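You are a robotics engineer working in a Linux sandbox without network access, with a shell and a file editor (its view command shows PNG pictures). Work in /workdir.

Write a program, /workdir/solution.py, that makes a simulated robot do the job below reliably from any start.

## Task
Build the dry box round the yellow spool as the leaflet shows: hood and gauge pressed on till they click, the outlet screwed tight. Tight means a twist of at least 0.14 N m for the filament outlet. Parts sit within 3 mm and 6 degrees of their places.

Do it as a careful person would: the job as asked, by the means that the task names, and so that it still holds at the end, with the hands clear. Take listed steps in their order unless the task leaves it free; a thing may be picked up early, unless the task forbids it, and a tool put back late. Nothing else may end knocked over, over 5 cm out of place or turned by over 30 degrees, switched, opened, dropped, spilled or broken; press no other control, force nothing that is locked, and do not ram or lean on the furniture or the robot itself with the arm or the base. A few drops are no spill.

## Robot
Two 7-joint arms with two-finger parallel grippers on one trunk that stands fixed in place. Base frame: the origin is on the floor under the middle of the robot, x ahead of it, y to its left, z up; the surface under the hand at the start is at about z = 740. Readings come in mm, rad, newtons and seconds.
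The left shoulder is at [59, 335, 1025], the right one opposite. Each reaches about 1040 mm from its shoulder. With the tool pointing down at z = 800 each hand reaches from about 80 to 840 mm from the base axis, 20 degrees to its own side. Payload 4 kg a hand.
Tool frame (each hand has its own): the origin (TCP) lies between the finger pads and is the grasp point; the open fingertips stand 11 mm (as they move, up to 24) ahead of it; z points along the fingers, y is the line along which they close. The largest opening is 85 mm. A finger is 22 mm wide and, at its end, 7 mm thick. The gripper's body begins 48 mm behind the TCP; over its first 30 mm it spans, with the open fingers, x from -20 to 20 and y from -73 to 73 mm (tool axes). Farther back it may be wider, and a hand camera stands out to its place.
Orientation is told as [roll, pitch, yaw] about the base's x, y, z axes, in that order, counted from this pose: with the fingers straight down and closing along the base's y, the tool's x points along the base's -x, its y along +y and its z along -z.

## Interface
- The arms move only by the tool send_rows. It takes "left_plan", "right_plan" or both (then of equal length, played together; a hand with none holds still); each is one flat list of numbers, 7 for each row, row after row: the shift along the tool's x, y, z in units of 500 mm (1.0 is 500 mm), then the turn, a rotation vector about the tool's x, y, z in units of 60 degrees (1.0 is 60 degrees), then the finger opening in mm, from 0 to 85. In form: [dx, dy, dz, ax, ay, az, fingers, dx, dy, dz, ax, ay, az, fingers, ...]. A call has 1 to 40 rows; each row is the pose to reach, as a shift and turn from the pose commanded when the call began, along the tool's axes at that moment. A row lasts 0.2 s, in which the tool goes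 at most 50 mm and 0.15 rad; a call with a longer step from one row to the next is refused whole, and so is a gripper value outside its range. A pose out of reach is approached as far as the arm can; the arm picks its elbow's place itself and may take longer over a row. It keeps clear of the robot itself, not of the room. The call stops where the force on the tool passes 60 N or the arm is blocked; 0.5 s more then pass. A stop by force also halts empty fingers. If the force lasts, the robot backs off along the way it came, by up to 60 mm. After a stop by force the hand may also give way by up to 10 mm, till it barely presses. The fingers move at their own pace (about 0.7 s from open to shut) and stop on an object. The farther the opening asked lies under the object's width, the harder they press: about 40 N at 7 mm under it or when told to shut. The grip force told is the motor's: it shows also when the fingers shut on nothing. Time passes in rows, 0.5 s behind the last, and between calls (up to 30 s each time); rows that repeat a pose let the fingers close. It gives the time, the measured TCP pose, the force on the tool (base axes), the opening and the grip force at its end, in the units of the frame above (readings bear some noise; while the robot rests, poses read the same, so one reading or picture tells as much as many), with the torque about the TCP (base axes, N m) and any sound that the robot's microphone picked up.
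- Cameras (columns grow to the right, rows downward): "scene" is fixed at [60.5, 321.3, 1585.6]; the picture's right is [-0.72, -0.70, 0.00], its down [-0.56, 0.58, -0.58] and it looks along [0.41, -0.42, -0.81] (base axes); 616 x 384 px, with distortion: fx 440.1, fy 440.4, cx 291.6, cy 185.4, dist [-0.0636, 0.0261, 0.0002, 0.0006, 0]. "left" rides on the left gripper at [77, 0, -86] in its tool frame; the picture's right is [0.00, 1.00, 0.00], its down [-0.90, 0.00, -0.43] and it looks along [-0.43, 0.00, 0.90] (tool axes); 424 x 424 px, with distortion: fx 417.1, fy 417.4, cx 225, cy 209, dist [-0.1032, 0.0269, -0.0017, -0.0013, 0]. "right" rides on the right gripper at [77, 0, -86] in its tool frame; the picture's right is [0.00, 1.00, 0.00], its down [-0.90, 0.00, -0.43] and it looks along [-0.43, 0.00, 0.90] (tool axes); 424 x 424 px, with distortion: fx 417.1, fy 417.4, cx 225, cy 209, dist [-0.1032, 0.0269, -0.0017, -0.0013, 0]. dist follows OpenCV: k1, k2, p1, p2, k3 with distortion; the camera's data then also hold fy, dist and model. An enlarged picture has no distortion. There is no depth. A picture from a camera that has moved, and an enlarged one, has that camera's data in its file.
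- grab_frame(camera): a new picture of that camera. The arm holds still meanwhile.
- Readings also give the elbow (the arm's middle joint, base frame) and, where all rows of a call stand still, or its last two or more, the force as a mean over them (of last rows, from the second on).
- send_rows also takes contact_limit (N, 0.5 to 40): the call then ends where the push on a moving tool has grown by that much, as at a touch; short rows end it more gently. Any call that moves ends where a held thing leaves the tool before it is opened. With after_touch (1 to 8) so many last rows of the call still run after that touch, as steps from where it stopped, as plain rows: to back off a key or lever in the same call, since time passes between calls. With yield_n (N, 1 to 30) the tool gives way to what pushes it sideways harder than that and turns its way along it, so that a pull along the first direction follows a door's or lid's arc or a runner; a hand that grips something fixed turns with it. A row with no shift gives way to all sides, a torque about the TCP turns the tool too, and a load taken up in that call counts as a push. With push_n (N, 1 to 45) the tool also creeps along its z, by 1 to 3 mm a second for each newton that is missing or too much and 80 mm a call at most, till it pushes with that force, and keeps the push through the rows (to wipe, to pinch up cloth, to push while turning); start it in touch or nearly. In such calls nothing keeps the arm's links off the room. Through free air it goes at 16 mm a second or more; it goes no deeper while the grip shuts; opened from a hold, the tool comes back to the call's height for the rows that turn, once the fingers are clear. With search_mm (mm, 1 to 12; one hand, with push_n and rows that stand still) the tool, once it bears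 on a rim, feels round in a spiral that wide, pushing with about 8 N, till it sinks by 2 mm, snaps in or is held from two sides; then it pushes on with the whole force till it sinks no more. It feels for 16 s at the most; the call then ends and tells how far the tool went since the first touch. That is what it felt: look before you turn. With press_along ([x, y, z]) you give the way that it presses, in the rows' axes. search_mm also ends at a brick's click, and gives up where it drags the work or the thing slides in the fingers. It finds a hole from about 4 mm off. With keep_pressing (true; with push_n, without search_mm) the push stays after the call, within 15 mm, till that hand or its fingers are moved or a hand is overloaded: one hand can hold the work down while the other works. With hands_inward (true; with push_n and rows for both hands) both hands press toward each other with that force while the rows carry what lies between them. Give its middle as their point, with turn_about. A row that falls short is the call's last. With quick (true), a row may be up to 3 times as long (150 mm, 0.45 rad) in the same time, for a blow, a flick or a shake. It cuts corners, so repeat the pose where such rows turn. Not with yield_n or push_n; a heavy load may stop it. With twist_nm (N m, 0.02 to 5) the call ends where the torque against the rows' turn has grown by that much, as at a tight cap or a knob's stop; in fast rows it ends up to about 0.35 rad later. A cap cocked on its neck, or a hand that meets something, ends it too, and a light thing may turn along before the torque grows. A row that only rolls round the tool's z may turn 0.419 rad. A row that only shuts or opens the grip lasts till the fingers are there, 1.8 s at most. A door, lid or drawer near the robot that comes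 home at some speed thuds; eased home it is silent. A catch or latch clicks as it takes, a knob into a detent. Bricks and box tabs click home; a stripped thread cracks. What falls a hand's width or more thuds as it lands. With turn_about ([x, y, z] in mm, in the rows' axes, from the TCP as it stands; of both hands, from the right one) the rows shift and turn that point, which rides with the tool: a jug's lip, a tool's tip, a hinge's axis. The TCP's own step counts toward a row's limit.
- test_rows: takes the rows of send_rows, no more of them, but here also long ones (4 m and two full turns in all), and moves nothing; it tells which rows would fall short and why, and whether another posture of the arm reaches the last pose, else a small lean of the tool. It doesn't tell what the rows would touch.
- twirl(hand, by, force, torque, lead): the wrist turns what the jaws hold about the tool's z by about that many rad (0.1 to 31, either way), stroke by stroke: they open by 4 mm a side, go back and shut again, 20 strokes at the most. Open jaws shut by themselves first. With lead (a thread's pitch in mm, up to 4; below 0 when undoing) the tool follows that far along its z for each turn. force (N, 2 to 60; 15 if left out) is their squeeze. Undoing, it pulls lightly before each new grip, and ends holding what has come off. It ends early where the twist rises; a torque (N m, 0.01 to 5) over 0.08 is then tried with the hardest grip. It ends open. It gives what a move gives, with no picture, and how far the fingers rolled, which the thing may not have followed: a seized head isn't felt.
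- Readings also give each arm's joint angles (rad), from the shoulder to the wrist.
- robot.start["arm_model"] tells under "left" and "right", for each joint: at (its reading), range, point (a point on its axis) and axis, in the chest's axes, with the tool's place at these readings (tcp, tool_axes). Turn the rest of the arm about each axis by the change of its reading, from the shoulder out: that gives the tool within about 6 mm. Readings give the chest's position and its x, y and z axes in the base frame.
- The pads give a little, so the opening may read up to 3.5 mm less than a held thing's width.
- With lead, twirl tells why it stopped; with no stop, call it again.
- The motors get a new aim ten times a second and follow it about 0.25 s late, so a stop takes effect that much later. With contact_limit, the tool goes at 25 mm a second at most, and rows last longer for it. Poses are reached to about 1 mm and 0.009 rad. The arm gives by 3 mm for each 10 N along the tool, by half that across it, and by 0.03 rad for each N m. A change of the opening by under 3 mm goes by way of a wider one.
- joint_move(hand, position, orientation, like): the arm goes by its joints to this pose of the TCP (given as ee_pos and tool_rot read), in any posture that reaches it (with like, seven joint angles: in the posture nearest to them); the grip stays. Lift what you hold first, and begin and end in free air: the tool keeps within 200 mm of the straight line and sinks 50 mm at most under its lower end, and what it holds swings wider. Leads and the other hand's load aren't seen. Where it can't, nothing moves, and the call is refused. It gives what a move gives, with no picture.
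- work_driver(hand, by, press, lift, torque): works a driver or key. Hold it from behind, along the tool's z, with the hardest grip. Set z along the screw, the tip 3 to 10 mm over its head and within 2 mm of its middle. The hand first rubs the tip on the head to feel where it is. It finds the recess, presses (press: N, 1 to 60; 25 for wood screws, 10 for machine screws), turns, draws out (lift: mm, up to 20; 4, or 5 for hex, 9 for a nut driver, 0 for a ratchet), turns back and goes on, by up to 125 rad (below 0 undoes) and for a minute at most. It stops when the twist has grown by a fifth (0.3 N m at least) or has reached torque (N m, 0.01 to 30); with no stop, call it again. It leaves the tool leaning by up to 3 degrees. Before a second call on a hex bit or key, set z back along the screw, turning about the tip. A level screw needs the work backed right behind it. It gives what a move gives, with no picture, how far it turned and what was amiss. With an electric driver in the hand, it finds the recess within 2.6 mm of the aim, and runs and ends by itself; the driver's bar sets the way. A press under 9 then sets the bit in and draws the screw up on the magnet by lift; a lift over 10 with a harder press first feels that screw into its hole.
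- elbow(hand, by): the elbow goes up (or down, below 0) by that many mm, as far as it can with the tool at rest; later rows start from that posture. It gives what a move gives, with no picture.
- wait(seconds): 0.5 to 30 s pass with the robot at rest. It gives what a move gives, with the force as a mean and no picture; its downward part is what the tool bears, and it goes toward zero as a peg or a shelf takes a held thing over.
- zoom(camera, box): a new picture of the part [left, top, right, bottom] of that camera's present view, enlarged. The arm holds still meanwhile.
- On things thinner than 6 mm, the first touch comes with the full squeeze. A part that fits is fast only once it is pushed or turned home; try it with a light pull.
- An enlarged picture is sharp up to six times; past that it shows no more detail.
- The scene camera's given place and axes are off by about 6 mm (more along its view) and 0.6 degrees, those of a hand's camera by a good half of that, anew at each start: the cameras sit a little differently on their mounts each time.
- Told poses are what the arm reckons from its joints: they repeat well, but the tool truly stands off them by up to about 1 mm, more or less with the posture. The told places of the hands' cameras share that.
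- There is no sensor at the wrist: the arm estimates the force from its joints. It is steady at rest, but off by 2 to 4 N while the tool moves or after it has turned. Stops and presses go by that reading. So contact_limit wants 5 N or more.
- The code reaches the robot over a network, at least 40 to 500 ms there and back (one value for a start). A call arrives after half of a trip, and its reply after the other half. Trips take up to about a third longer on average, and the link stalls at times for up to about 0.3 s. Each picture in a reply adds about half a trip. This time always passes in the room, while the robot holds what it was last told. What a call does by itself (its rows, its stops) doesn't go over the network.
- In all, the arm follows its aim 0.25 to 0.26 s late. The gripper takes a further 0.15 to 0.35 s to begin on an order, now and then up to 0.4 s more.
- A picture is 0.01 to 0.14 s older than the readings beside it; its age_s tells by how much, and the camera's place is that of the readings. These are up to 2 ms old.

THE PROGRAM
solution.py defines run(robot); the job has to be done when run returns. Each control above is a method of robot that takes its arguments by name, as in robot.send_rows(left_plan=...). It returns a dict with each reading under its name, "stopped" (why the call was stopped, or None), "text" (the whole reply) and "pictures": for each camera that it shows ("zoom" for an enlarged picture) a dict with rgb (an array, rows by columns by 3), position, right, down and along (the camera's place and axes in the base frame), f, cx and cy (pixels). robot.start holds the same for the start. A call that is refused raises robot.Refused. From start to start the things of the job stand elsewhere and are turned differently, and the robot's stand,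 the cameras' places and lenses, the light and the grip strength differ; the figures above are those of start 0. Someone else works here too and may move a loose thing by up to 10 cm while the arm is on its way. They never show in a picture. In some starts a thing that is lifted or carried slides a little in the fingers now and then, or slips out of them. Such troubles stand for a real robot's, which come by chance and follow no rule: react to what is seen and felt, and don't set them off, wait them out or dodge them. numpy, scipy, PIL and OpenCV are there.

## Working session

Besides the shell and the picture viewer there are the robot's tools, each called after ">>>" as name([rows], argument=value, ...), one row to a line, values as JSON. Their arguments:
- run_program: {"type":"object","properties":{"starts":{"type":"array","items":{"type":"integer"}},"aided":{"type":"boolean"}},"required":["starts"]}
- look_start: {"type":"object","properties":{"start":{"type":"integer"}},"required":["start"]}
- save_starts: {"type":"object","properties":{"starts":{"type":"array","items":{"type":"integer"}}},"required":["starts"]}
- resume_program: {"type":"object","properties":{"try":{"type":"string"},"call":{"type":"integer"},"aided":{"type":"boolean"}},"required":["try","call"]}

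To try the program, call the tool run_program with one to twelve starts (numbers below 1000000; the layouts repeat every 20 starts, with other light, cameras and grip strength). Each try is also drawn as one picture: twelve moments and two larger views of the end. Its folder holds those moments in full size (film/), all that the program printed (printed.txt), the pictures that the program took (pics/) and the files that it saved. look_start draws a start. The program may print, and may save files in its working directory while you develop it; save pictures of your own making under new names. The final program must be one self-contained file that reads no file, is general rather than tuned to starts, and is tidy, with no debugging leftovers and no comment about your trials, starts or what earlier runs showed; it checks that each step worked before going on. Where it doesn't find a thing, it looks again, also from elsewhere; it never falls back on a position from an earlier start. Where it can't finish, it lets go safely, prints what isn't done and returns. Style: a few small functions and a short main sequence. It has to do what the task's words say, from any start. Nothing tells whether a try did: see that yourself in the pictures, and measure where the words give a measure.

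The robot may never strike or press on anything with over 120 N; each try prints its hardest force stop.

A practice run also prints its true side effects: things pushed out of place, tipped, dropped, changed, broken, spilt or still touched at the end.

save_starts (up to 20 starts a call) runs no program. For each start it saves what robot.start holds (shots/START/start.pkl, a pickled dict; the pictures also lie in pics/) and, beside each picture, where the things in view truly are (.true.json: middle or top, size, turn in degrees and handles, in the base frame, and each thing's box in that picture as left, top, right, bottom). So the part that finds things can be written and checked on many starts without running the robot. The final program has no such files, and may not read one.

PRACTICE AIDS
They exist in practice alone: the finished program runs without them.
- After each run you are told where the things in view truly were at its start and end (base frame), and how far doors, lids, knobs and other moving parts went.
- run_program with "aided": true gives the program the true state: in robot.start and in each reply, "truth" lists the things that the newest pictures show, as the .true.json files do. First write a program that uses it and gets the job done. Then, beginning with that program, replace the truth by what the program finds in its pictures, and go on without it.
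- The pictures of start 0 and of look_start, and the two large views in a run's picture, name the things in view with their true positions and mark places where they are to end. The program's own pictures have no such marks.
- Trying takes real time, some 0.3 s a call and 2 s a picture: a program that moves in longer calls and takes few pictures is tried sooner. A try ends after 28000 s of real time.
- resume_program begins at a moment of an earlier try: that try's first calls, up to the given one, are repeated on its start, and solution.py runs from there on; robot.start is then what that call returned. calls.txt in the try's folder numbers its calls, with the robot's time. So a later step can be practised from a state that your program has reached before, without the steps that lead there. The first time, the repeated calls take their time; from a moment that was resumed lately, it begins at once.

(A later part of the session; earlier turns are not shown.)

```bash
cd /workdir; ls; cat mk.sh; wc -l src/*.py; cat src/f_job.py
```

```text
__pycache__
dev
mk.sh
mont.py
old
pics
runs
shots
solution.py
src
start0
tab.py
#!/bin/sh
# mk.sh [log]: put solution.py together
cd /workdir/src; cat a_head.py b_things.py c_see.py d_arm.py e_scene.py f_job.py > ../solution.py
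for f in "$@"; do cat $f >> ../solution.py; done
python -m py_compile ../solution.py; wc -l ../solution.py
  134 src/a_head.py
  224 src/b_things.py
  249 src/c_see.py
  165 src/d_arm.py
  120 src/e_scene.py
  455 src/f_job.py
   26 src/z_drop.py
   34 src/z_exp.py
   63 src/z_log.py
   18 src/z_resume.py
   14 src/z_shape.py
   11 src/z_twist.py
 1513 total
# ---------------------------------------------------------------- choosing holds, seats and ways

@dataclass
class Hold:
    """A way to take a part."""
    cost: float
    arm: Arm
    hand: np.ndarray    # the hand's pose
    grip: np.ndarray    # the part's pose in the hand
    width: float        # between the pads
    final: bool         # whether the part can be fitted from this hold, or only set aside


class Planner:
    """Weighs the ways to hold, carry and set a part against each other."""

    def __init__(self, scene, arms):
        self.scene, self.arms = scene, arms

    def cost(self, arm, hand, opening, ignore):
        """How awkward it is for this arm to come down to this pose."""
        stretch, twist, tilt, crowded = arm.stretch(hand), arm.twist(hand), tilt_of(hand), 0
        if not arm.reaches(hand):
            return 2000
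        for margin, penalty in ((30, 15), (18, 40), (10, 100), (2, 1000)):
            if self.scene.floor(arm, [hand], opening, margin, ignore)[0] < hand[2, 3]:
                break
            crowded += penalty
        cramped = max(0, 280 - stretch, 230 - (hand @ pose(z=arm.WRIST))[0, 3])
        return (crowded + 0.6 * max(0, stretch - 630) + 3 * cramped + 40 * tilt * (2 + tilt) + 2 * abs(twist - arm.twist(arm.T))
                + 200 * max(0, 0.5 + tilt / 2 - min(twist, 2 * PI - twist))
                + 150 * sum(gap(hand, T) < 70 and angle(hand, T) < 0.5 for T in arm.balked))

    def handiest(self, hand, n, opening):
        """The arm that best comes down to this pose or to one of its n even turns, and that pose."""
        ways = product(self.arms, [hand @ turn for turn in turns(n)])
        return min(ways, key=lambda way: self.cost(*way, opening, self.scene.built()))

    def best_seat(self, arm, part, grip):
        """The cost and the pose, in the host's frame, of the handiest free seat."""
        built, options = self.scene.built(), []
        for seat in part.seats:
            if all(gap(seat, p.seat) > 1 for p in built if p.name == part.name):
                hand = part.host.T @ seat @ inv(grip)
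                strokes = (0, -PI / 4, -PI / 2) if part.name == 'outlet' else (0,)
                cost = max(self.cost(arm, hand @ pose(yaw=a), part.kind.release, [part, *built]) for a in strokes)
                options.append((cost + self.later_cost(part, part.host.T @ seat), seat))
        return min(options, key=first)

    def later_cost(self, part, T):
        """How far the arms would have to stretch for what goes onto this part, with it at T."""
        return sum(min(max(0, a.stretch(raised(T @ p.seats[0], 40)) - 640, a.stretch(raised(p.T, 40)) - 680) for a in self.arms)
                   for p in self.scene.parts if p.host is part and p.T is not None)

    def free_spots(self, arm, part):
        """A few spots on the table that are clear of the rest and near the part, the best first."""
        spots = grid(np.arange(350, 600, 30), np.arange(-240, 250, 30), TABLE).reshape(-1, 3)
        length, _, height = part.kind.size
        if lies_flat(part.name, part.T):
            spots = np.r_[spots, [[*part.middle[:2], TABLE]]]
        cost = sum(penalty * (t.top(spots, margin + max(0, t.kind.size[2] - height) / 4 + length / 2 - 20) > 0)
                   for t in self.scene.known() if t is not part for margin, penalty in ((35, 2000), (55, 300), (80, 60)))
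        cost = cost + 5 * np.maximum(0, norm((spots - arm.shoulder)[:, :2], axis=1) - 600) + norm(spots - part.middle, axis=1)
        for _ in range(3):
            spot = spots[np.argmin(cost)]
            yield spot
            cost += 200 * (norm(spots - spot, axis=1) < 90)

    def free_place(self, arm, part, grip, width):
        """The cost and the pose of a place where the part would stand clear of the rest, and upright if it can."""
        tip, options = 1.05 if part.kind.size[2] < 20 else PI / 2, []  # from there a flat part falls upright by itself
        for spot in self.free_spots(arm, part):
            for L in turns(12, pitches=(0, -tip, tip) if tilt_of(part.T) > 1 and not part.kind.lying else (0,)):
                T = pose(*spot) @ raised(L, -LOOKS[part.name].lowest(L) * (tilt_of(L) > 1))
                options.append((self.cost(arm, T @ inv(grip), width + 12, [part]) + 300 * (tilt_of(T) > 1), T))
            if min(options, key=first)[0] < 600:
                break
        return min(options, key=first)

    def holds(self, part, arms, final):
        """The plain holds of a part, or the slanted and crosswise ones that get it out of a tight or fallen place."""
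        kind, tilt = part.kind, tilt_of(part.T)
        ways = [(pose(*kind.grasp, side), kind.width) for side in ((0, PI) if part.name == 'hood' else (0,))]
        if lies_flat(part.name, part.T):
            ways = [] if final else [(local, kind.lying[0]) for local in kind.lying[1]]
        elif not final and not kind.lying:
            sides = [(0, kind.width), (PI / 2, kind.size[0])][:1 + (part.name == 'roller')]
            height = 13 if tilt < 2.3 else kind.size[2] - 13
            leans = (0, 0.3, 0.6, 0.8, 0.96, 1.12) + (-0.35, -0.7) * int(tilt > 1)
            ways = [(pose(0, 0, height, yaw, s * (tilt - lean)) @ pose(z=tip_length(width) - 3.5), width)
                    for (yaw, width), lean, s in product(sides, leans, (-1, 1))]
            if abs(tilt - PI / 2) < 0.3:  # it has rolled, and may lie against something: take it by its ends
                width = kind.size[2] - 1
                ways += [(pose(0, 0, width / 2, PI / 2, roll=s * PI / 2) @ pose(x, 0, tip_length(width) - 7), width)
                         for x, s in product((0, -6, 6), (-1, 1))]
        for arm, (local, width) in product(arms, ways):
            grip, hands = inv(local), [H for H in (part.T @ turn @ local for turn in kind.turns) if tilt_of(H) < 1.15]
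            costs = [self.cost(arm, H, width + 17, [part]) for H in hands]
            if min(costs, default=1000) < 1000:
                placing = (self.best_seat(arm, part, grip)[0] + 25 * abs(yaw_of(local)) if final else
                           self.free_place(arm, part, grip, width)[0] * 0.8 + 90)
                yield Hold(placing + min(costs), arm, hands[np.argmin(costs)], grip, width, final)

    def hold(self, part, arms):
        """The handiest hold, if there is any."""
        holds = list(self.holds(part, arms, True))
        if all(h.cost > 200 for h in holds):
            holds += self.holds(part, arms, False)
        return min((h for h in holds if h.cost < 1000), key=lambda h: h.cost, default=None)

    def route(self, arm, goal):
        """The way to the goal. A load goes low and round other things; an empty hand goes over them."""
        aside, options = np.cross((goal - arm.aim)[:3, 3], [0, 0, 1]), []
        low, high = sorted((arm.aim[2, 3], goal[2, 3]))
        for bow in (0, -0.1, 0.1, -0.2, 0.2, -0.35, 0.35) if arm.load else (0,):
            way = arm.sweep(goal, bow * aside)
            z = self.scene.floor(arm, way, arm.opening, 22 if arm.load else 70) + 14
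            z = np.max([z, np.r_[z[1:], z[-1]], np.r_[z[0], z[:-1]]], axis=0)
            z = np.minimum(np.maximum.accumulate(z), np.maximum.accumulate(z[::-1])[::-1])
            way[:, 2, 3] = np.maximum(z, low if arm.load else high)
            astray = bow and any(arm.stretch(T) < 290 or T[0, 3] < 230 or T[1, 3] > 300 or not arm.reaches(T)
                                 for T in way[3:-3])
            options.append((np.mean(way[:, 2, 3] - low + 50) * (1 + 2.7 * bow ** 2) + 1000 * astray, way))
        return min(options, key=first)[1]

    def host_views(self, arm, part, hover):
        """From where the camera sees the host past the part in the hand, the handiest first."""
        offsets = {'spool': [(0, -75, 30), (0, 75, 30)], 'hood': [(-45, 0, 0), (-55, -40, 0), (-55, 40, 0)]}
        views = [hover @ pose(*offset) for offset in offsets.get(part.name, [(0, 0, 35), (-20, 50, 60), (-20, -50, 60)])]
        lifts = [max(0, z + 10 - H[2, 3]) for H, z in zip(views, self.scene.floor(arm, views, arm.width, 15))]
        views = [raised(H, dz) for H, dz in zip(views, lifts)]
        options = [(self.cost(arm, H, arm.width, self.scene.built()) + dz, H) for H, dz in zip(views, lifts)]
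        return [H for _, H in sorted(options, key=lambda option: option[0] // (20 if part.name == 'spool' else 500))]


# ---------------------------------------------------------------- the job

class Job:
    """The steps of the build."""

    def __init__(self, robot):
        self.robot, self.scene = robot, Scene()
        self.arms = [Arm(robot, 'right'), Arm(robot, 'left')]
        self.planner = Planner(self.scene, self.arms)
        self.fitter = None  # the arm that fitted the last part

    # ---- moving about and looking round

    def travel(self, arm, goal):
        """Bring the hand to the goal, with the other arm out of the way."""
        for other in self.arms:
            if other is not arm and goal is not arm.parking:
                self.park(other)
        near = norm((goal - arm.aim)[:2, 3]) < 35 and angle(goal, arm.aim) < 0.28
        arm.go(*([] if near else self.planner.route(arm, goal)), goal)

    def park(self, arm):
        if arm.contorted():
            arm.swing_aside()
        elif gap(arm.T, arm.parking) > 20:
            self.travel(arm, arm.parking)

    def get_ready(self):
        """Find out how each camera sits and what the table looks like to it, then where everything stands."""
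        scene, views = self.scene, []
        for arm in self.arms:
            arm.swing_aside()
        for arm in self.arms:
            fingers = arm.finger_pictures()
            for vantage in arm.vantages[:2]:
                self.travel(arm, vantage)
                whole = arm.picture()
                if vantage is arm.vantages[0]:
                    arm.take_wood(whole)
                views.append(arm.view_of(whole))
                fingers += arm.finger_pictures()
            arm.mount = find_mount([View(p, np.eye(4), CAMERA, arm.wood) for p in fingers])
        scene.leaflet.T = find_leaflet(views)[1]
        self.survey([scene.base, *scene.parts], [scene.stand])
        spool = scene.named('spool')
        scene.chock.T = raised(spool.T, TABLE - spool.T[2, 3])

    def survey(self, needed, optional=()):
        """Look for these things from one vantage after another, till each has been seen well."""
        scores = dict.fromkeys([*needed, *optional], FAIR)
        arms = sorted(self.arms, key=lambda a: -gap(a.T, a.parking))
        for k, arm in [(k, a) for group in ((1, 0), (2, 3, 4)) for a in arms for k in group]:
            wanted = [t for t in (scores if k < 2 else needed) if scores[t] < (GOOD if k < 2 else FAIR + 0.05)]
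            if not wanted:
                return
            self.travel(arm, arm.vantages[k])
            view = arm.look()
            for thing in wanted:
                score, T = self.scene.find(arm, view, thing)
                if score > scores[thing]:
                    scores[thing], thing.T = score, T
        for thing in needed:
            if scores[thing] == FAIR:
                raise Failure(f'the {thing.name} is nowhere to be seen')

    # ---- taking a part and putting it down

    def approach(self, part):
        """Close in on the part, looking from high up and from near, until it is right under a hand."""
        arms, looks = self.arms, 0
        for _ in range(10):
            hold = self.planner.hold(part, arms)
            if not hold:
                self.survey([part])
                raise Trouble('no hand can take it')
            if looks == 2:
                return hold
            arm, before, (x, y, _) = hold.arm, part.T, part.middle
            if arm.contorted() and not looks:
                self.park(arm)
            high = pose(x, y, max(1000, TABLE + 2.05 * part.kind.size[0]), yaw_of(hold.hand)) @ pose(x=-30)
            self.travel(arm, hold.hand @ pose(z=65) if looks and not lies_flat(part.name, part.T) else high)
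            found = self.scene.spot(arm, part)
            if not found and not looks:
                self.survey([part])
            arms, looks = ([arm], looks + 1) if found and gap(part.T, before) < 15 else (self.arms, 0)
        raise Trouble('it could not be closed in on')

    def pick(self, part, hold):
        """Take the part, lift it a little and make sure of the grip."""
        arm, hand = hold.arm, hold.hand
        if angle(hand, arm.aim) > 0.14 or gap(hand, arm.aim) > 90:
            self.travel(arm, hand @ pose(z=65))
        arm.go(hand @ pose(z=50), hand @ pose(z=24), step=8, opening=hold.width + 17)
        if arm.go(hand, step=6, contact_limit=10) and gap(arm.T, hand) > 2.5:
            arm.balked.append(hand)
            raise Trouble('the fingers met something on the way to it')
        arm.fingers(0)
        if abs(arm.width - hold.width) > 3.5:
            raise Trouble('the fingers missed it')
        arm.load, arm.grip = part, hold.grip
        arm.go(raised(arm.aim, 16), step=8)
        self.scene.check_grip(arm)
        if (hold.grip - arm.grip)[2, 3] > 4:
            self.put_down(arm, part.T)
            raise Trouble('it slid in the fingers')

    def lower(self, arm, part, target, entry, click=0.0):
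        """Creep down until the part clicks or bears. Tells whether it is home, by its click or else by its height."""
        kind, hand = part.kind, target @ inv(arm.grip)
        arm.go(raised(hand, entry + 3), step=12)
        arm.go(raised(hand, entry))
        rest, before = arm.lift_force, len(arm.heard)
        while 'snap' not in arm.heard[before:]:
            try:
                arm.follow([raised(arm.aim, -kind.creep * k) for k in (0.5, 1, 1, 1)], pressing=True)
            except Trouble:
                if 'snap' not in arm.heard[before:]:  # else its catch has drawn it out of the fingers
                    raise
            proud, lag = arm.T[2, 3] - hand[2, 3], arm.T[2, 3] - arm.aim[2, 3]
            push = max(5.0, click * (proud < 2.5))
            if arm.lift_force - rest > push or lag > 1.3 * push or proud < -6 - kind.play:
                break
        return 'snap' in arm.heard[before:] if click else -2 - kind.play < proud < kind.play

    def let_go(self, arm, opening):
        arm.follow([raised(arm.aim, (arm.T - arm.aim)[2, 3] * k) for k in (0.4, 0.8)], pressing=True)
        arm.fingers(opening, pressing=True)
        arm.load.T, arm.load, arm.grip = arm.T @ arm.grip, None, np.eye(4)

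    def withdraw(self, arm):
        arm.go(arm.aim @ pose(z=45), step=15)
        arm.go(raised(arm.aim, 35), opening=85)

    def put_down(self, arm, place):
        """Lower the part in the hand onto the table and leave it there."""
        part, tilt = arm.load, tilt_of(place)
        self.lower(arm, part, place, 3)
        self.let_go(arm, arm.width + 12)
        part.T = place if tilt > 1.2 else pose(*place[:2, 3], place[2, 3] if tilt < 1 else TABLE, yaw_of(place))
        self.withdraw(arm)

    def set_aside(self, arm):
        """Stand the part in the hand on a free spot, to be taken afresh."""
        place = self.planner.free_place(arm, arm.load, arm.grip, arm.width)[1]
        self.travel(arm, raised(place, 22) @ inv(arm.grip))
        self.scene.check_grip(arm)
        self.put_down(arm, place)

    def back_off(self):
        """After a mishap: put down what is still held, open the fingers and draw back."""
        for arm in self.arms:
            if arm.stuck:
                arm.swing_aside()
            if arm.opening < 85:
                arm.aim = arm.T
                arm.fingers(arm.opening)
                if arm.load and arm.width > 8:
                    return self.set_aside(arm)
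                if arm.load:
                    arm.load.T = pose(*arm.T[:2, 3], TABLE + arm.load.kind.rest, yaw_of(arm.T @ arm.grip))
                    arm.load, arm.grip = None, np.eye(4)
                arm.fingers(min(84, arm.width + 14))
                self.withdraw(arm)

    # ---- fitting a part

    def line_up(self, arm, part):
        """Carry the part to its host and measure both. Returns the seat in the host's frame."""
        host, misses = part.host, 0
        for _ in range(6):
            seat, before = self.planner.best_seat(arm, part, arm.grip)[1], host.T
            views = self.planner.host_views(arm, part, raised(host.T @ seat, part.kind.over) @ inv(arm.grip))
            self.travel(arm, views[misses % len(views)])
            self.scene.check_grip(arm)
            if tilt_of(arm.grip) > 0.2:
                raise Trouble('it has turned in the fingers')
            if self.scene.track(arm, host):
                if gap(host.T, before) < 6:
                    return seat
            elif not self.scene.spot(arm, host) or gap(host.T, before) < 6:
                misses += 1
                if misses == 3:
                    break
        self.set_aside(arm)
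        self.survey([host])
        raise Trouble(f'the {host.name} was not where it had been')

    def insert(self, arm, part):
        """Set the part into its seat. Returns that seat."""
        kind = part.kind
        for nudge in (0, 0, 1, -1):
            seat = self.line_up(arm, part)
            arm.grip = pose(x=nudge) @ arm.grip
            target = part.host.T @ seat
            hover = raised(target, kind.over) @ inv(arm.grip)
            arm.go(raised(hover, max(0, (arm.aim - hover)[2, 3])), hover)
            if kind.over > 60 and arm.go(raised(hover, 45 - kind.over), step=10, contact_limit=8):
                arm.go(hover, step=12)
                raise Trouble('it met something on the way down')
            if not nudge:
                self.scene.check_grip(arm)
            if self.lower(arm, part, target, kind.entry, kind.click):
                return seat
            arm.go(hover, step=12)
        raise Trouble('it does not go into its place')

    def keep_latched(self):
        """If the hood's catch has been heard to let go, push the hood home again by its handle."""
        hood = self.scene.named('hood')
        if hood.seat is None or not any('pop' in arm.heard for arm in self.arms):
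            return
        arm, hand = self.planner.handiest(hood.T @ pose(4, 0, 199.5 + tip_length(0)), 4, 0)
        local = inv(hood.T) @ hand
        self.travel(arm, raised(hand, 60))
        self.scene.track(arm, hood)
        arm.fingers(0)
        if not self.lower(arm, hood, hood.T @ local, 10, hood.kind.click) and gap(arm.T, hood.T @ local) > 2:
            raise Trouble('the hood does not go home again')
        for each in self.arms:
            each.heard.clear()
        self.withdraw(arm)

    def screw_tight(self, arm, outlet):
        """Run the outlet in by quarter turns, which keep the fingers off the hood's handle, then tighten it bit by bit."""
        start = pose(z=34.5, yaw=-0.05)
        if gap(arm.aim, outlet.T @ start) > 20:
            self.travel(arm, raised(outlet.T @ start, 60))
            if not self.scene.track(arm, outlet.host):
                self.survey([outlet.host])
                raise Trouble('the box has been moved')
            arm.go(raised(outlet.T @ start, 25), opening=38)
        for _ in range(22):
            if arm.stroke(outlet.T @ start, 1.45, 0.06) and any(arm.stroke(outlet.T @ start, 0.1, TIGHT) for _ in range(8)):
                return self.withdraw(arm)
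        outlet.seat = None
        raise Trouble('it does not get tight')

    def seen_seated(self, arm, part, seat):
        """Whether the part shows in its seat, from where the hand is or else from a little aside."""
        if self.scene.sits_well(arm, part, seat):
            return True
        self.travel(arm, arm.aim @ pose(25, 30, 30))
        return self.scene.sits_well(arm, part, seat)

    def recheck(self):
        """Fit the parts of the last step again if they are no longer in their seats."""
        built = self.scene.built()
        for part in [p for p in built if p.name == built[-1].name]:
            above = raised(pose(*part.middle, yaw_of(part.host.T @ part.seats[0])), part.kind.size[2] / 2 + 85)
            arm, hand = self.planner.handiest(above, 2, 85)
            self.travel(arm, hand)
            if not self.seen_seated(arm, part, part.seat):
                print(f'The {part.name} has left its place.')
                part.seen, part.seat = part.T, None
                self.build(part, wary=True)

    def take(self, part, wary):
        """Get the part into a hand, held so that it can be fitted. Returns that arm."""
        for _ in range(4):
            hold = self.approach(part)
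            if wary and part.kind.sag and hold.final and part.host.top(part.middle, 0) < 0:
                self.recheck()  # a large part may have knocked others out as it fell
                hold = self.approach(part)
            self.pick(part, hold)
            if hold.final:
                return hold.arm
            self.set_aside(hold.arm)
        raise Trouble('it still stands awkwardly')

    def fit(self, part, wary):
        """Take the part and set it into its seat. The hand stays round the outlet, to screw it in."""
        arm = self.take(part, wary)
        seat = self.insert(arm, part)
        self.let_go(arm, part.kind.release)
        if part.name != 'outlet':
            self.withdraw(arm)
            if not part.kind.click and not self.seen_seated(arm, part, seat):
                raise Trouble('it is not seen in its place')
        part.seat, self.fitter = seat, arm

    def build(self, part, wary=False):
        """One step of the leaflet, taken up again after each mishap."""
        loose = part.name == 'outlet'
        for attempt in range(7):
            try:
                self.back_off()
                if part.seat is None:
                    self.fit(part, wary or attempt > 0)
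                if loose:
                    self.screw_tight(self.fitter, part)
                    loose = False
                return self.keep_latched()
            except (Trouble, self.robot.Refused) as trouble:
                print(f'Trouble with the {part.name}: {trouble}')
        raise Failure(f'the {part.name} could not be fitted')

    def clear_hands(self):
        """Let go of everything and bring both arms to the side."""
        for _ in range(3):
            try:
                self.back_off()
                for arm in self.arms:
                    self.park(arm)
                return
            except (Trouble, self.robot.Refused) as trouble:
                print(f'Trouble in clearing the hands: {trouble}')


def run(robot):
    """Look over the table, fit the parts one after another, and clear the hands."""
    job = Job(robot)
    try:
        job.get_ready()
        for part in job.scene.parts:
            job.build(part)
        print('The dry box is built.')
    except (Failure, Trouble, robot.Refused) as trouble:
        print(f'Not done: {trouble}. Still to fit:', ', '.join(p.name for p in job.scene.parts if p.seat is None))
    job.clear_hands()
```

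```bash
cd /workdir; cat src/a_head.py src/b_things.py src/d_arm.py
```

```text
"""Build the filament dry box: pod, rollers, spool, hood, gauge and outlet, in the leaflet's order.

Lengths are in mm, angles in rad. A pose is a 4 x 4 matrix. A thing's frame has its origin in the
middle of its underside and z up. A hand's frame has its origin at the TCP, z up along the wrist,
y along the closing line, and the camera on its -x side.
"""
from contextlib import suppress
from dataclasses import dataclass, field, replace
from itertools import chain, product
from operator import itemgetter

import cv2
import numpy as np
from numpy.linalg import inv, norm
from scipy.ndimage import map_coordinates
from scipy.spatial.transform import Rotation

PI = np.pi
TABLE = 740.0
TIGHT = 0.2  # N m: the twist that the outlet is given, well above the 0.14 asked for
TO_TOOL = np.array([-1.0, 1.0, -1.0])  # hand axes to the robot's tool axes
first = itemgetter(0)


class Trouble(Exception):
    """A step did not go as it should, and can be tried again."""


class Failure(Exception):
    """The job cannot be finished."""


# ---------------------------------------------------------------- geometry

def pose(x=0.0, y=0.0, z=0.0, yaw=0.0, pitch=0.0, roll=0.0):
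    T = np.eye(4)
    T[:3, :3] = Rotation.from_euler('xyz', [roll, pitch, yaw]).as_matrix()
    T[:3, 3] = x, y, z
    return T


def apply(T, points):
    return points @ T[:3, :3].T + T[:3, 3]


def raised(T, dz):
    return pose(z=dz) @ T


def wrap(angle):
    return (angle + PI) % (2 * PI) - PI


def lean_of(T):
    """The rotation vector that tips the vertical onto the pose's z axis."""
    axis = np.cross([0, 0, 1], T[:3, 2])
    return axis * np.arctan2(norm(axis), T[2, 2]) / max(norm(axis), 1e-9)


def tilt_of(T):
    return np.arccos(np.clip(T[2, 2], -1, 1))


def yaw_of(T):
    R = Rotation.from_rotvec(-lean_of(T)).as_matrix() @ T[:3, :3]
    return np.arctan2(R[1, 0], R[0, 0])


def turned(T, rotvec, pivot):
    M = np.eye(4)
    M[:3, :3] = Rotation.from_rotvec(rotvec).as_matrix()
    M[:3, 3] = pivot - M[:3, :3] @ pivot
    return M @ T


def between(A, B, t):
    M = turned(A, Rotation.from_matrix(B[:3, :3] @ A[:3, :3].T).as_rotvec() * t, A[:3, 3])
    M[:3, 3] += (B - A)[:3, 3] * t
    return M


def gap(A, B):
    return norm((B - A)[:3, 3])


def angle(A, B):
    return np.arccos(np.clip((np.sum(A[:3, :3] * B[:3, :3]) - 1) / 2, -1, 1))


def in_steps(poses, step, turn=0.13):
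    """The poses after the first, with more put in wherever the way between two is too long."""
    out = []
    for A, B in zip(poses, poses[1:]):
        n = int(max(gap(A, B) / step, angle(A, B) / turn)) + 1
        out += [between(A, B, k / n) for k in range(1, n + 1)]
    return out


def grid(xs, ys, zs):
    return np.stack(np.meshgrid(xs, ys, zs, indexing='ij'), axis=-1).squeeze()


def block(length, width, z0, z1, x=0.0, y=0.0, n=2):
    """The corners of a box, or a lattice of n points a side through it."""
    sides = (np.linspace(x - length / 2, x + length / 2, n), np.linspace(y - width / 2, y + width / 2, n),
             np.linspace(z0, z1, n))
    return np.array(list(product(*sides)))


def disc(diameter, *heights, x=0.0):
    a = np.linspace(0, 2 * PI, 48, endpoint=False)
    return np.array([[x + diameter / 2 * np.cos(t), diameter / 2 * np.sin(t), z] for z in heights for t in a])


def wheel(diameter, axis_z, *offsets, axis='x'):
    """Circles round a level axis."""
    return disc(diameter, *offsets)[:, [2, 1, 0] if axis == 'x' else [0, 2, 1]] + [0, 0, axis_z]


def tip_length(opening):
    """How far the fingertips stand below the TCP."""
    return 57.15 * np.sqrt(1 - (opening / 114.3 - 0.085) ** 2) - 31.9


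def hand_blocks(opening, n=2):
    """Pads, fingers, knuckles, body, plug, camera and wrist, in the hand's frame."""
    tip, half = -tip_length(opening), opening / 2
    fingers = [b for s in (-1, 1) for b in (block(22, 7, tip, tip + 38, 0, s * (half + 3.5), n),
                                            block(24, 8, tip + 12, tip + 45, 0, s * (half + 11), n),
                                            block(40, 32, tip + 42, 50, 0, s * (half + 15), n))]
    return fingers + [block(42, 124 + opening / 4, 48, 95, n=n), block(26, 60, 82, 122, 43, n=n),
                      block(40, 40, 76, 120, -80, n=n), disc(82, *np.linspace(90, 320, n)), block(44, 98, 142, 180, -60, n=n)]


# ---------------------------------------------------------------- how the things look

@dataclass(frozen=True)
class Colour:
    """Tones are log ratios against the wood of the table."""
    edge: tuple             # weights of red, green and blue whose sum falls off at its edge
    blueness: tuple = (-9, 9)
    redness: tuple = (-9, 9)
    lightness: tuple = (-9, 9)
    either: bool = False    # whether what lies behind it is as often lighter as darker


WHITE = Colour((-0.4, 0, 1), (0.2, 0.85), (-9, 0.1), (0.05, 9))
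PALE = Colour((-0.4, 0, 1), (-0.05, 0.85), (-9, 0.07), (-0.8, 9), either=True)
SLATE = Colour((-1, 0, 0.4), (0.25, 0.85), (-9, 0.1), (-9, -0.05))
DARK = Colour((-1, 0, 0.4), (-0.25, 0.85), (-9, 0.25), (-9, -0.12))
BLACK = Colour((-0.5, -0.5, 0), (-9, 9), (-9, 0.3), (-9, -0.1))
ORANGE = Colour((1, 0, -1), (-9, -0.35), (0.12, 0.75))
RED = Colour((1, -1, 0), (-9, 9), (0.42, 9))
BLUE = Colour((-1, 0, 1), (0.58, 9), either=True)
YELLOW = Colour((0, 1, -1), (-9, -0.45), (-9, 0.22))
BRASS = Colour((1, 0, -0.5), (-9, 9), (-9, 0.4), (-0.7, 9), either=True)
THREAD = Colour((1, 0, -1), (-9, -0.42))
COLLET = Colour((-0.5, -0.5, 0), (-0.42, 0.85))
STEEL = Colour((-1, 0, 0.3))
HOLE = Colour((-0.3, -0.3, -0.3))
RIDGE = Colour((0.3, 0.3, 0.3))
PLATE = Colour((-1, 0, 1), (0.1, 9))
GLASS = Colour((-1, 0, 1), (0.12, 0.8), (-9, 0.1))


@dataclass
class Mark:
    """A convex piece of a thing. One without a colour only hides the others."""
    colour: Colour
    points: np.ndarray
    layer: int = 0          # marks of a lower layer always lie behind


@dataclass
class Look:
    """What a thing is known by in a picture."""
    marks: list
    patch: tuple            # the middle of the patch of colour that gives the thing away
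    radius: float           # of that patch
    colours: tuple          # of that patch
    headings: np.ndarray    # the yaws to try
    tilts: tuple = ()       # how it may lie when it has fallen, rolled about its x axis
    face: str = ''          # what shows on its top
    hollow: float = 0.0     # the share of the patch's radius that is a hole
    loose: bool = True      # whether it may come to lie anyhow
    axle: str = ''          # the level axis, if any, about which a turn does not show
    trim: list = ()         # finer marks, to measure it by from near

    @property
    def points(self):
        return np.concatenate([m.points for m in self.marks if m.colour])

    @property
    def middle(self):
        return (self.points.min(0) + self.points.max(0)) / 2

    def lowest(self, T):
        return apply(T, self.points)[:, 2].min()


def yaws(n, span):
    return np.arange(n) * span / n


def pad(side):
    """An open finger's pad, with its rounded tip."""
    rim = [(s * (6.13 + 4.82 * np.cos(a)), -6.18 - 4.82 * np.sin(a)) for s in (-1, 1) for a in np.linspace(0, PI / 2, 7)]
    return np.array([[x, side * y, z] for x, z in [*rim, (-10.95, 22), (10.95, 22)] for y in (42.6, 49.2)])


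FINGERS = [m for s in (-1, 1) for m in (Mark(STEEL, pad(s)), Mark(None, block(24, 12, 1, 34, 0, s * 54.5)),
                                        Mark(None, block(40, 32, 22, 50, 0, s * 57)))]
FORKS = [block(18, 6, 10, 40, x, y) for x in (-42, 42) for y in (-29, 29)]
HANDLE = np.r_[block(35, 15.6, 176.6, 198.4, 4.1), block(32.6, 13.2, 176.6, 199.5, 4.1)]
FALLEN = (0.4, 0.75, 1.15, PI / 2, PI)
LOOKS = {
    'base': Look([Mark(DARK, np.r_[block(167.5, 82.8, 1.2, 9), block(165.5, 80.8, 0, 10)]),
                  *[Mark(None, b) for b in (block(154, 70, 10, 19), *FORKS)]],
                 (0, 0, 10), 80, (SLATE,), yaws(48, PI), loose=False,
                 trim=[Mark(PLATE, block(166, 82, 10, 10), -3), Mark(RIDGE, disc(50.4, 15), -2), Mark(HOLE, disc(47.5, 15), -1),
                       *[Mark(RIDGE, block(150, 1.7, 19.5, 19.5, y=y), -1) for y in (-32.2, 32.2)],
                       *[Mark(RIDGE, block(1.7, 66, 19.5, 19.5, x), -1) for x in (-74.1, 74.1)],
                       *[Mark(None, b) for b in FORKS]]),
    'stand': Look([Mark(BLACK, disc(9, 14))], (0, 0, 14), 5, (BLACK,), [0], loose=False),
    'pod': Look([Mark(PALE, np.r_[disc(43.9, 14.1, 17.3), disc(42.6, 18)]), Mark(ORANGE, disc(43.8, 0.6, 14))],
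                (0, 0, 12), 22, (WHITE, ORANGE), [0], FALLEN, 'dots'),
    'roller': Look([*[Mark(RED, wheel(25.8, 13, 24.3 * s, 25 * s)) for s in (-1, 1)], Mark(RED, wheel(19.7, 13, -24.3, 24.3)),
                    *[Mark(None, wheel(8, 13, 25 * s, 32 * s)) for s in (-1, 1)]],
                   (0, 0, 13), 25, (RED,), yaws(18, PI), axle='x'),
    'spool': Look([*[Mark(BLACK, wheel(139.8, 70, 20 * s, 22 * s, axis='y')) for s in (-1, 1)],
                   Mark(YELLOW, wheel(122.3, 70, -20, 20, axis='y'))],
                  (0, 0, 90), 55, (YELLOW,), yaws(36, PI), (PI / 2,), axle='y'),
    'hood': Look([Mark(WHITE, disc(49, 176.6, 177.5, x=-50)), Mark(HOLE, disc(38.5, 177.5, x=-50)), Mark(BLACK, HANDLE),
                  Mark(BRASS, disc(21.4, 176.6, 179.7, x=54)), Mark(HOLE, disc(12.3, 179.7, x=54))],
                 (-50, 0, 178), 25, (WHITE,), yaws(72, 2 * PI), (PI / 2, -PI / 2), hollow=0.72),
    'gauge': Look([Mark(PALE, np.r_[disc(45.1, 8.5, 18.6), disc(44.4, 19)]), Mark(PALE, disc(38, 0.7, 8.5))],
                  (0, 0, 12), 22, (WHITE,), [0], FALLEN, 'digits'),
    'outlet': Look([Mark(BLUE, disc(26.1, 8.9, 19.8)), Mark(COLLET, disc(10.2, 27, 29.8)), Mark(None, disc(11, 19.8, 26)),
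                    Mark(THREAD, disc(8.5, 0, 8.9))], (0, 0, 14), 13, (BLUE,), [0], (0.75, PI / 2, 2.35, PI), 'collet'),
}
LYING = {
    'spool': Look([*LOOKS['spool'].marks[::2], Mark(GLASS, wheel(139.8, 70, 20, 22, axis='y')),
                   Mark(HOLE, wheel(52, 70, 22, axis='y'), 1)], (0, 22, 70), 70, (GLASS,), [0]),
    'hood': Look([Mark(GLASS, block(161, 77, 0, 177)), Mark(BLACK, HANDLE, 1)], (0, 0, 88), 95, (GLASS,), yaws(72, 2 * PI)),
}


def lies_flat(name, T):
    """Whether this is a large part that has fallen onto its broad side."""
    return name in LYING and abs(T[2, 1]) > 0.7


def look_of(name, T):
    return (LYING if lies_flat(name, T) else LOOKS)[name]


# ---------------------------------------------------------------- how the things are handled

def turns(n, axis_z=0.0, pitches=(0,), rolls=(0,)):
    """Even turns about the vertical, each with these tips about a point at the given height."""
    return [pose(z=axis_z, yaw=a, pitch=b, roll=c) @ pose(z=-axis_z) for a, b, c in product(yaws(n, 2 * PI), pitches, rolls)]


@dataclass
class Kind:
    """The size of a thing, and how it is held and fitted."""
    size: tuple                 # length, width and height
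    grasp: tuple = (0, 0, 0)    # where the TCP holds it
    turns: list = None          # turns that leave it the same
    width: float = 0.0          # between the pads
    release: float = 0.0        # the opening that lets it go
    over: float = 45.0          # this high above its seat it clears the work
    entry: float = 12.0         # from this high above its seat it may touch
    creep: float = 2.5          # the length of one step down from there
    click: float = 0.0          # if it clicks home: the hardest push to try, in N
    play: float = 2.0           # if not: how far above its seat it may come to bear
    pace: float = 21.0          # how far it is carried in one row
    sag: float = 0.0            # for a large part: how far it may slide down in the fingers on the way
    rest: float = 0.0           # its underside above the table, as it is laid out
    solids: list = None         # what it takes up, where one box is too rough
    lying: tuple = ()           # for a large part on its side: the width between the pads, and the hand's poses


KINDS = {
    'base': Kind((168, 84, 40), solids=[block(168, 84, 0, 16), *FORKS]),
    'leaflet': Kind((420, 193, 265)),
    'chock': Kind((112, 64, 26)),
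    'stand': Kind((36, 36, 14)),
    'pod': Kind((44, 44, 18), (0, 0, 30), turns(24), 44, 52, 45, 9),
    'roller': Kind((64, 26, 26), (0, 0, 32), turns(2, 13, rolls=(0, -0.22, 0.22)), 20, 27, 35, 13),
    'spool': Kind((140, 44, 140), (0, 0, 128), turns(2, 70, (0, -0.3, 0.3, -0.55, 0.55)), 44, 62, 35, 20,
                  play=9, pace=11, sag=12, rest=7, solids=[wheel(140, 70, -22, 22, axis='y')],
                  lying=(46.4, [t @ pose(0, 24.3, 116.8, roll=-PI / 2) @ pose(yaw=a)
                                for t in turns(1, 70, yaws(8, 2 * PI)) for a in (0, PI)])),
    'hood': Kind((161, 77, 200), (4, 0, 202.5), turns(1), 16, 40, 194, 14, click=24, sag=18,
                 solids=[block(161, 77, 0, 179), HANDLE],
                 lying=(35, [pose(2, 0, 190, roll=s * a) @ pose(z=tip_length(35) - 7, yaw=b * PI / 2)
                             for a, b, s in product((0.5, 0.75, 1, 1.25), (-1, 1), (-1, 1))])),
    'gauge': Kind((45, 45, 19), (0, 0, 31.5), turns(24), 45, 55, 45, 11, 1.4, click=10),
    'outlet': Kind((26, 26, 31), (0, 0, 32), turns(24), 26, 36, 40, 7, 1.4),
}


@dataclass(eq=False)
class Thing:
    """Something on the table, loose or fitted."""
    name: str
    host: 'Thing' = None                        # what it goes onto
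    seats: list = field(default_factory=list)   # its equally good places, in the host's frame
    seat: np.ndarray = None                     # the one that it has been fitted to
    seen: np.ndarray = None                     # till then: where it was last seen

    @property
    def kind(self):
        return KINDS[self.name]

    @property
    def T(self):
        return self.seen if self.seat is None else self.host.T @ self.seat

    @T.setter
    def T(self, T):
        if self.seat is None:
            self.seen = T
        else:
            self.host.T = T @ inv(self.seat)

    @property
    def middle(self):
        return (self.T @ pose(z=self.kind.size[2] / 2))[:3, 3]

    def top(self, points, margin):
        """How high it reaches at each of these places, if it is widened by the margin."""
        (length, width, height), T = self.kind.size, self.T
        level, tops = pose(*T[:3, 3], yaw_of(T)), np.full(points.shape[:-1], -np.inf)
        x, y, _ = np.moveaxis(apply(inv(level), points), -1, 0)
        if self.name == 'leaflet':  # its origin is under its front edge, from where it leans back
            return np.where((abs(x) < length / 2 + margin) & (y > -margin), TABLE + np.minimum(2 * (y + margin), height), tops)
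        for solid in self.kind.solids or [block(length, width, 0, height)]:
            corners = apply(inv(level) @ T, solid)
            (x0, y0, _), (x1, y1, z1) = corners.min(0) - margin, corners.max(0) + [margin, margin, T[2, 3]]
            tops = np.where((x > x0) & (x < x1) & (y > y0) & (y < y1), np.maximum(tops, z1), tops)
        return tops


def kit():
    """The base, and the parts in the order of the leaflet."""
    base = Thing('base')
    hood = Thing('hood', base, [pose(z=10, yaw=a) for a in (0, PI)])
    return base, [
        Thing('pod', base, [pose(z=10, yaw=a + b) for a in (-PI / 2, PI / 2) for b in (0, -0.25, 0.25)]),
        *[Thing('roller', base, [pose(x, 0, 21, a) for x in (-42, 42) for a in (-PI / 2, PI / 2)]) for _ in range(2)],
        Thing('spool', base, [pose(z=32) @ turn for turn in KINDS['spool'].turns]),
        hood,
        Thing('gauge', hood, [pose(-50, 0, 171.5, a + b) for a in (0, PI) for b in (0, -0.3, 0.3, -0.6, 0.6)]),
        Thing('outlet', hood, [pose(54, 0, 177, a + PI / 4) for a in (0, PI)])]


# ---------------------------------------------------------------- the arms

class Arm:
    """One arm: its readings, its reach, its basic moves and its camera."""
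    UPPER, FORE, WRIST, REACH = 420.8, 314.3, 310.0, 718.0

    def __init__(self, robot, name):
        self.robot, self.name = robot, name
        self.side = s = 1 if name == 'left' else -1
        self.shoulder = np.array([60.0, 330.0 * s, 1025.0])
        self.parking = pose(380, 520 * s, 1100, 1.6 * s)
        self.vantages = [pose(x, y * s, 1170, yaw * s, 0.1) for x, y, yaw in (
            (350, 250, 0.15), (350, 40, -0.1), (450, 330, 1.3), (560, 120, 2.6), (450, 330, -1.2))]
        self.mount, self.wood = CAMERA, np.full(3, 150.0)
        self.load, self.grip = None, np.eye(4)  # what is held, and its pose in the hand
        self.heard, self.balked = [], []  # sounds, and poses that it was kept from reaching
        self.stuck = False  # whether its joints have come to an end
        self.read(robot.start)
        self.aim, self.opening = self.T, 85.0

    def read(self, reply):
        roll, pitch, yaw = reply[f'{self.name}_tool_rot']
        self.T = pose(*reply[f'{self.name}_ee_pos'], yaw, pitch, roll)
        self.lift_force = reply.get(f'{self.name}_mean force', reply[f'{self.name}_contact_force'])[2]
        self.width = reply[f'{self.name}_gripper_width']
        self.joints = reply[f'{self.name}_joint angles']
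        self.heard += [s for line in reply['text'].splitlines() if line.startswith('heard:')
                       for s in line[6:].strip().split(', ')]
        return reply

    # ---- reach

    def azimuth(self, T):
        return np.arctan2(*(T[:3, 3] - self.shoulder)[1::-1])

    def twist(self, T):
        """The hand's yaw against the arm's plane; the last joint stops near 0 and 2 pi."""
        return (yaw_of(T) - self.azimuth(T)) % (2 * PI)

    def stretch(self, T):
        return norm(T[:3, 3] + self.WRIST * T[:3, 2] - self.shoulder)

    def reaches(self, T):
        """Whether the arm is long enough for this pose, and its wrist bends far enough."""
        v, d = T[:3, 3] + self.WRIST * T[:3, 2] - self.shoulder, self.stretch(T)
        if d > self.REACH:
            return False
        bend = np.arccos(np.clip((self.FORE ** 2 + d * d - self.UPPER ** 2) / (2 * self.FORE * d), -1, 1))
        rise = np.arcsin(v[2] / d) - bend
        forearm = np.r_[v[:2] / norm(v[:2]) * np.cos(rise), np.sin(rise)]
        return -forearm @ T[:3, 2] > np.cos(1.97)

    def leaned(self, T):
        """The pose, leaned about the foot of the load as far as it takes to be in reach."""
        a, pivot = self.azimuth(T), (T @ self.grip)[:3, 3]
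        for lean in np.arange(0, 0.7, 0.005):
            L = turned(T, lean * np.array([np.sin(a), -np.cos(a), 0]), pivot)
            if self.reaches(L):
                break
        return L

    def contorted(self):
        """Whether the elbow or the wrist has wandered far from the plain elbow-up posture."""
        return max(np.abs([self.joints[0] + self.side * self.azimuth(self.T), self.joints[2], self.joints[4]])) > 1.3

    # ---- moves

    def sweep(self, goal, bow):
        """Poses from here to the goal, bowed aside, turning the way round that the wrist allows."""
        now = PI - self.side * self.joints[6]
        now += wrap(self.twist(self.aim) - now)
        turn, a, b = self.twist(goal) - now, self.aim[:3, 3], goal[:3, 3]
        if abs(wrap(turn)) < 0.15:
            turn = wrap(turn)
        steps, poses = max((norm((b - a)[:2]) + norm(bow)) / 20, abs(turn) / 0.12, angle(self.aim, goal) / 0.12), []
        for t in np.linspace(0, 1, int(steps) + 2):
            p = a + (b - a) * t + 4 * t * (1 - t) * bow
            T = pose(*p, self.azimuth(pose(*p)) + now + turn * t)
            poses.append(turned(T, lean_of(self.aim) * (1 - t) + lean_of(goal) * t, p))
        return np.array(poses)

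    def follow(self, poses, opening=None, pressing=False, **options):
        """Play the poses as rows. Tells whether a touch that was asked for has ended them."""
        self.opening = self.opening if opening is None else opening
        for i in range(0, len(poses), 40):
            rows = []
            for T in poses[i:i + 40]:
                D = inv(self.aim) @ T
                turn = Rotation.from_matrix(D[:3, :3]).as_rotvec()
                rows += [*(D[:3, 3] * TO_TOOL / 500), *(turn * TO_TOOL / (PI / 3)), self.opening]
            reply = self.read(self.robot.send_rows(**{f'{self.name}_plan': [float(v) for v in rows]}, **options))
            stop = reply['stopped'] or not pressing and gap(self.T, T) > 14 and f'the {self.name} hand fell short'
            self.aim = self.T if stop else T
            if stop and 'asked' in stop:
                return True
            if stop:
                self.balked.append(poses[-1])
                self.stuck = 'force' not in stop and 'held thing' not in stop
                raise Trouble(stop.split(';')[0])
        if not pressing:  # in free air the measured pose keeps the reckoned aim from drifting
            self.aim = between(self.aim, self.T, 0.5)
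        return False

    def go(self, *goals, step=None, **options):
        """Straight through the goals, leaning where the arm is too short, and come to rest."""
        step = step or (self.load.kind.pace if self.load else 42)
        poses = [self.leaned(T) for T in in_steps([self.aim, *goals], step)]
        return self.follow(in_steps([self.aim, *poses, poses[-1]], 48, 0.145), **options)

    def fingers(self, opening, **options):
        self.follow([self.aim] * 2, opening, **options)

    def stroke(self, start, by, torque):
        """Turn what stands between the fingers, beginning at this pose. Tells whether the twist has risen to the torque."""
        self.go(start, step=8, opening=38)
        reply = self.read(self.robot.twirl(hand=self.name, by=by, force=8.0, torque=torque, lead=1.5))
        self.aim = self.T
        return 'twist' in reply['text']

    def swing_aside(self):
        """Rise above everything, then go to the side by the joints, into the plain elbow-up posture."""
        T, self.stuck = raised(self.parking, 60 * bool(self.load)), False
        with suppress(Trouble):
            self.go(pose(*self.T[:2, 3], max(T[2, 3], self.T[2, 3]), yaw_of(self.T)))
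        like = np.array([-self.side * self.azimuth(T), 0.3, 0, 1.4, 0, 1.4, self.side * (PI - self.twist(T))])
        self.read(self.robot.joint_move(hand=self.name, position=T[:3, 3].tolist(), orientation=[0.0, 0.0, float(yaw_of(T))],
                                        like=like.tolist()))
        self.aim = self.T

    # ---- the camera

    def picture(self, box=(0, 0, 424, 424)):
        return self.robot.zoom(camera=self.name, box=[int(b) for b in box])['pictures']['zoom']

    def view_of(self, picture, past_load=True):
        """The picture, seen from where the hand stands now, without what the fingers and their load hide."""
        hand = self.T.copy()
        hand[:3, :3] = np.transpose([picture[k] for k in ('right', 'down', 'along')]) @ CAMERA[:3, :3].T
        view = View(picture, hand, self.mount, self.wood)
        if self.load and past_load:
            view.hide(hand @ self.grip, LOOKS[self.load.name].marks)
        view.hide(hand, [Mark(None, b) for b in hand_blocks(self.width)[:6]])
        return view

    def look(self, points=None, margin=18, past_load=True):
        """The whole view, or an enlarged one of these points."""
        if points is None:
            return self.view_of(self.picture(), past_load)
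        lens, q = self.robot.start['pictures'][self.name], apply(inv(self.T @ self.mount), points)
        u = np.clip(0.97 * lens['f'] * q[:, :2] / np.maximum(q[:, 2:], 20) + [lens['cx'], lens['cy']], 0, 424)
        half = np.clip(np.ptp(u, axis=0).max() / 2 + margin * lens['f'] / norm(q.mean(0)), 36, 212)
        middle = np.clip((u.min(0) + u.max(0)) / 2, half, 424 - half)
        return self.view_of(self.picture([*middle - half, *middle + half]), past_load)

    def finger_pictures(self):
        return [self.picture((left, 264, left + 160, 424)) for left in (0, 264)]

    def take_wood(self, picture):
        """Take the table's colour in this picture as the measure of all others."""
        view = self.view_of(picture)
        u = view.project(block(300, 600, TABLE, TABLE, 450, n=30))
        rgb = np.transpose([sample(view.rgb[..., c], u) for c in range(3)])[sample(view.hidden, u, 1) == 0] * self.wood
        self.wood = np.median(rgb[rgb[:, 0] > min(1.3, np.median(rgb[:, 0] / (rgb[:, 2] + 1))) * rgb[:, 2]], axis=0)
```

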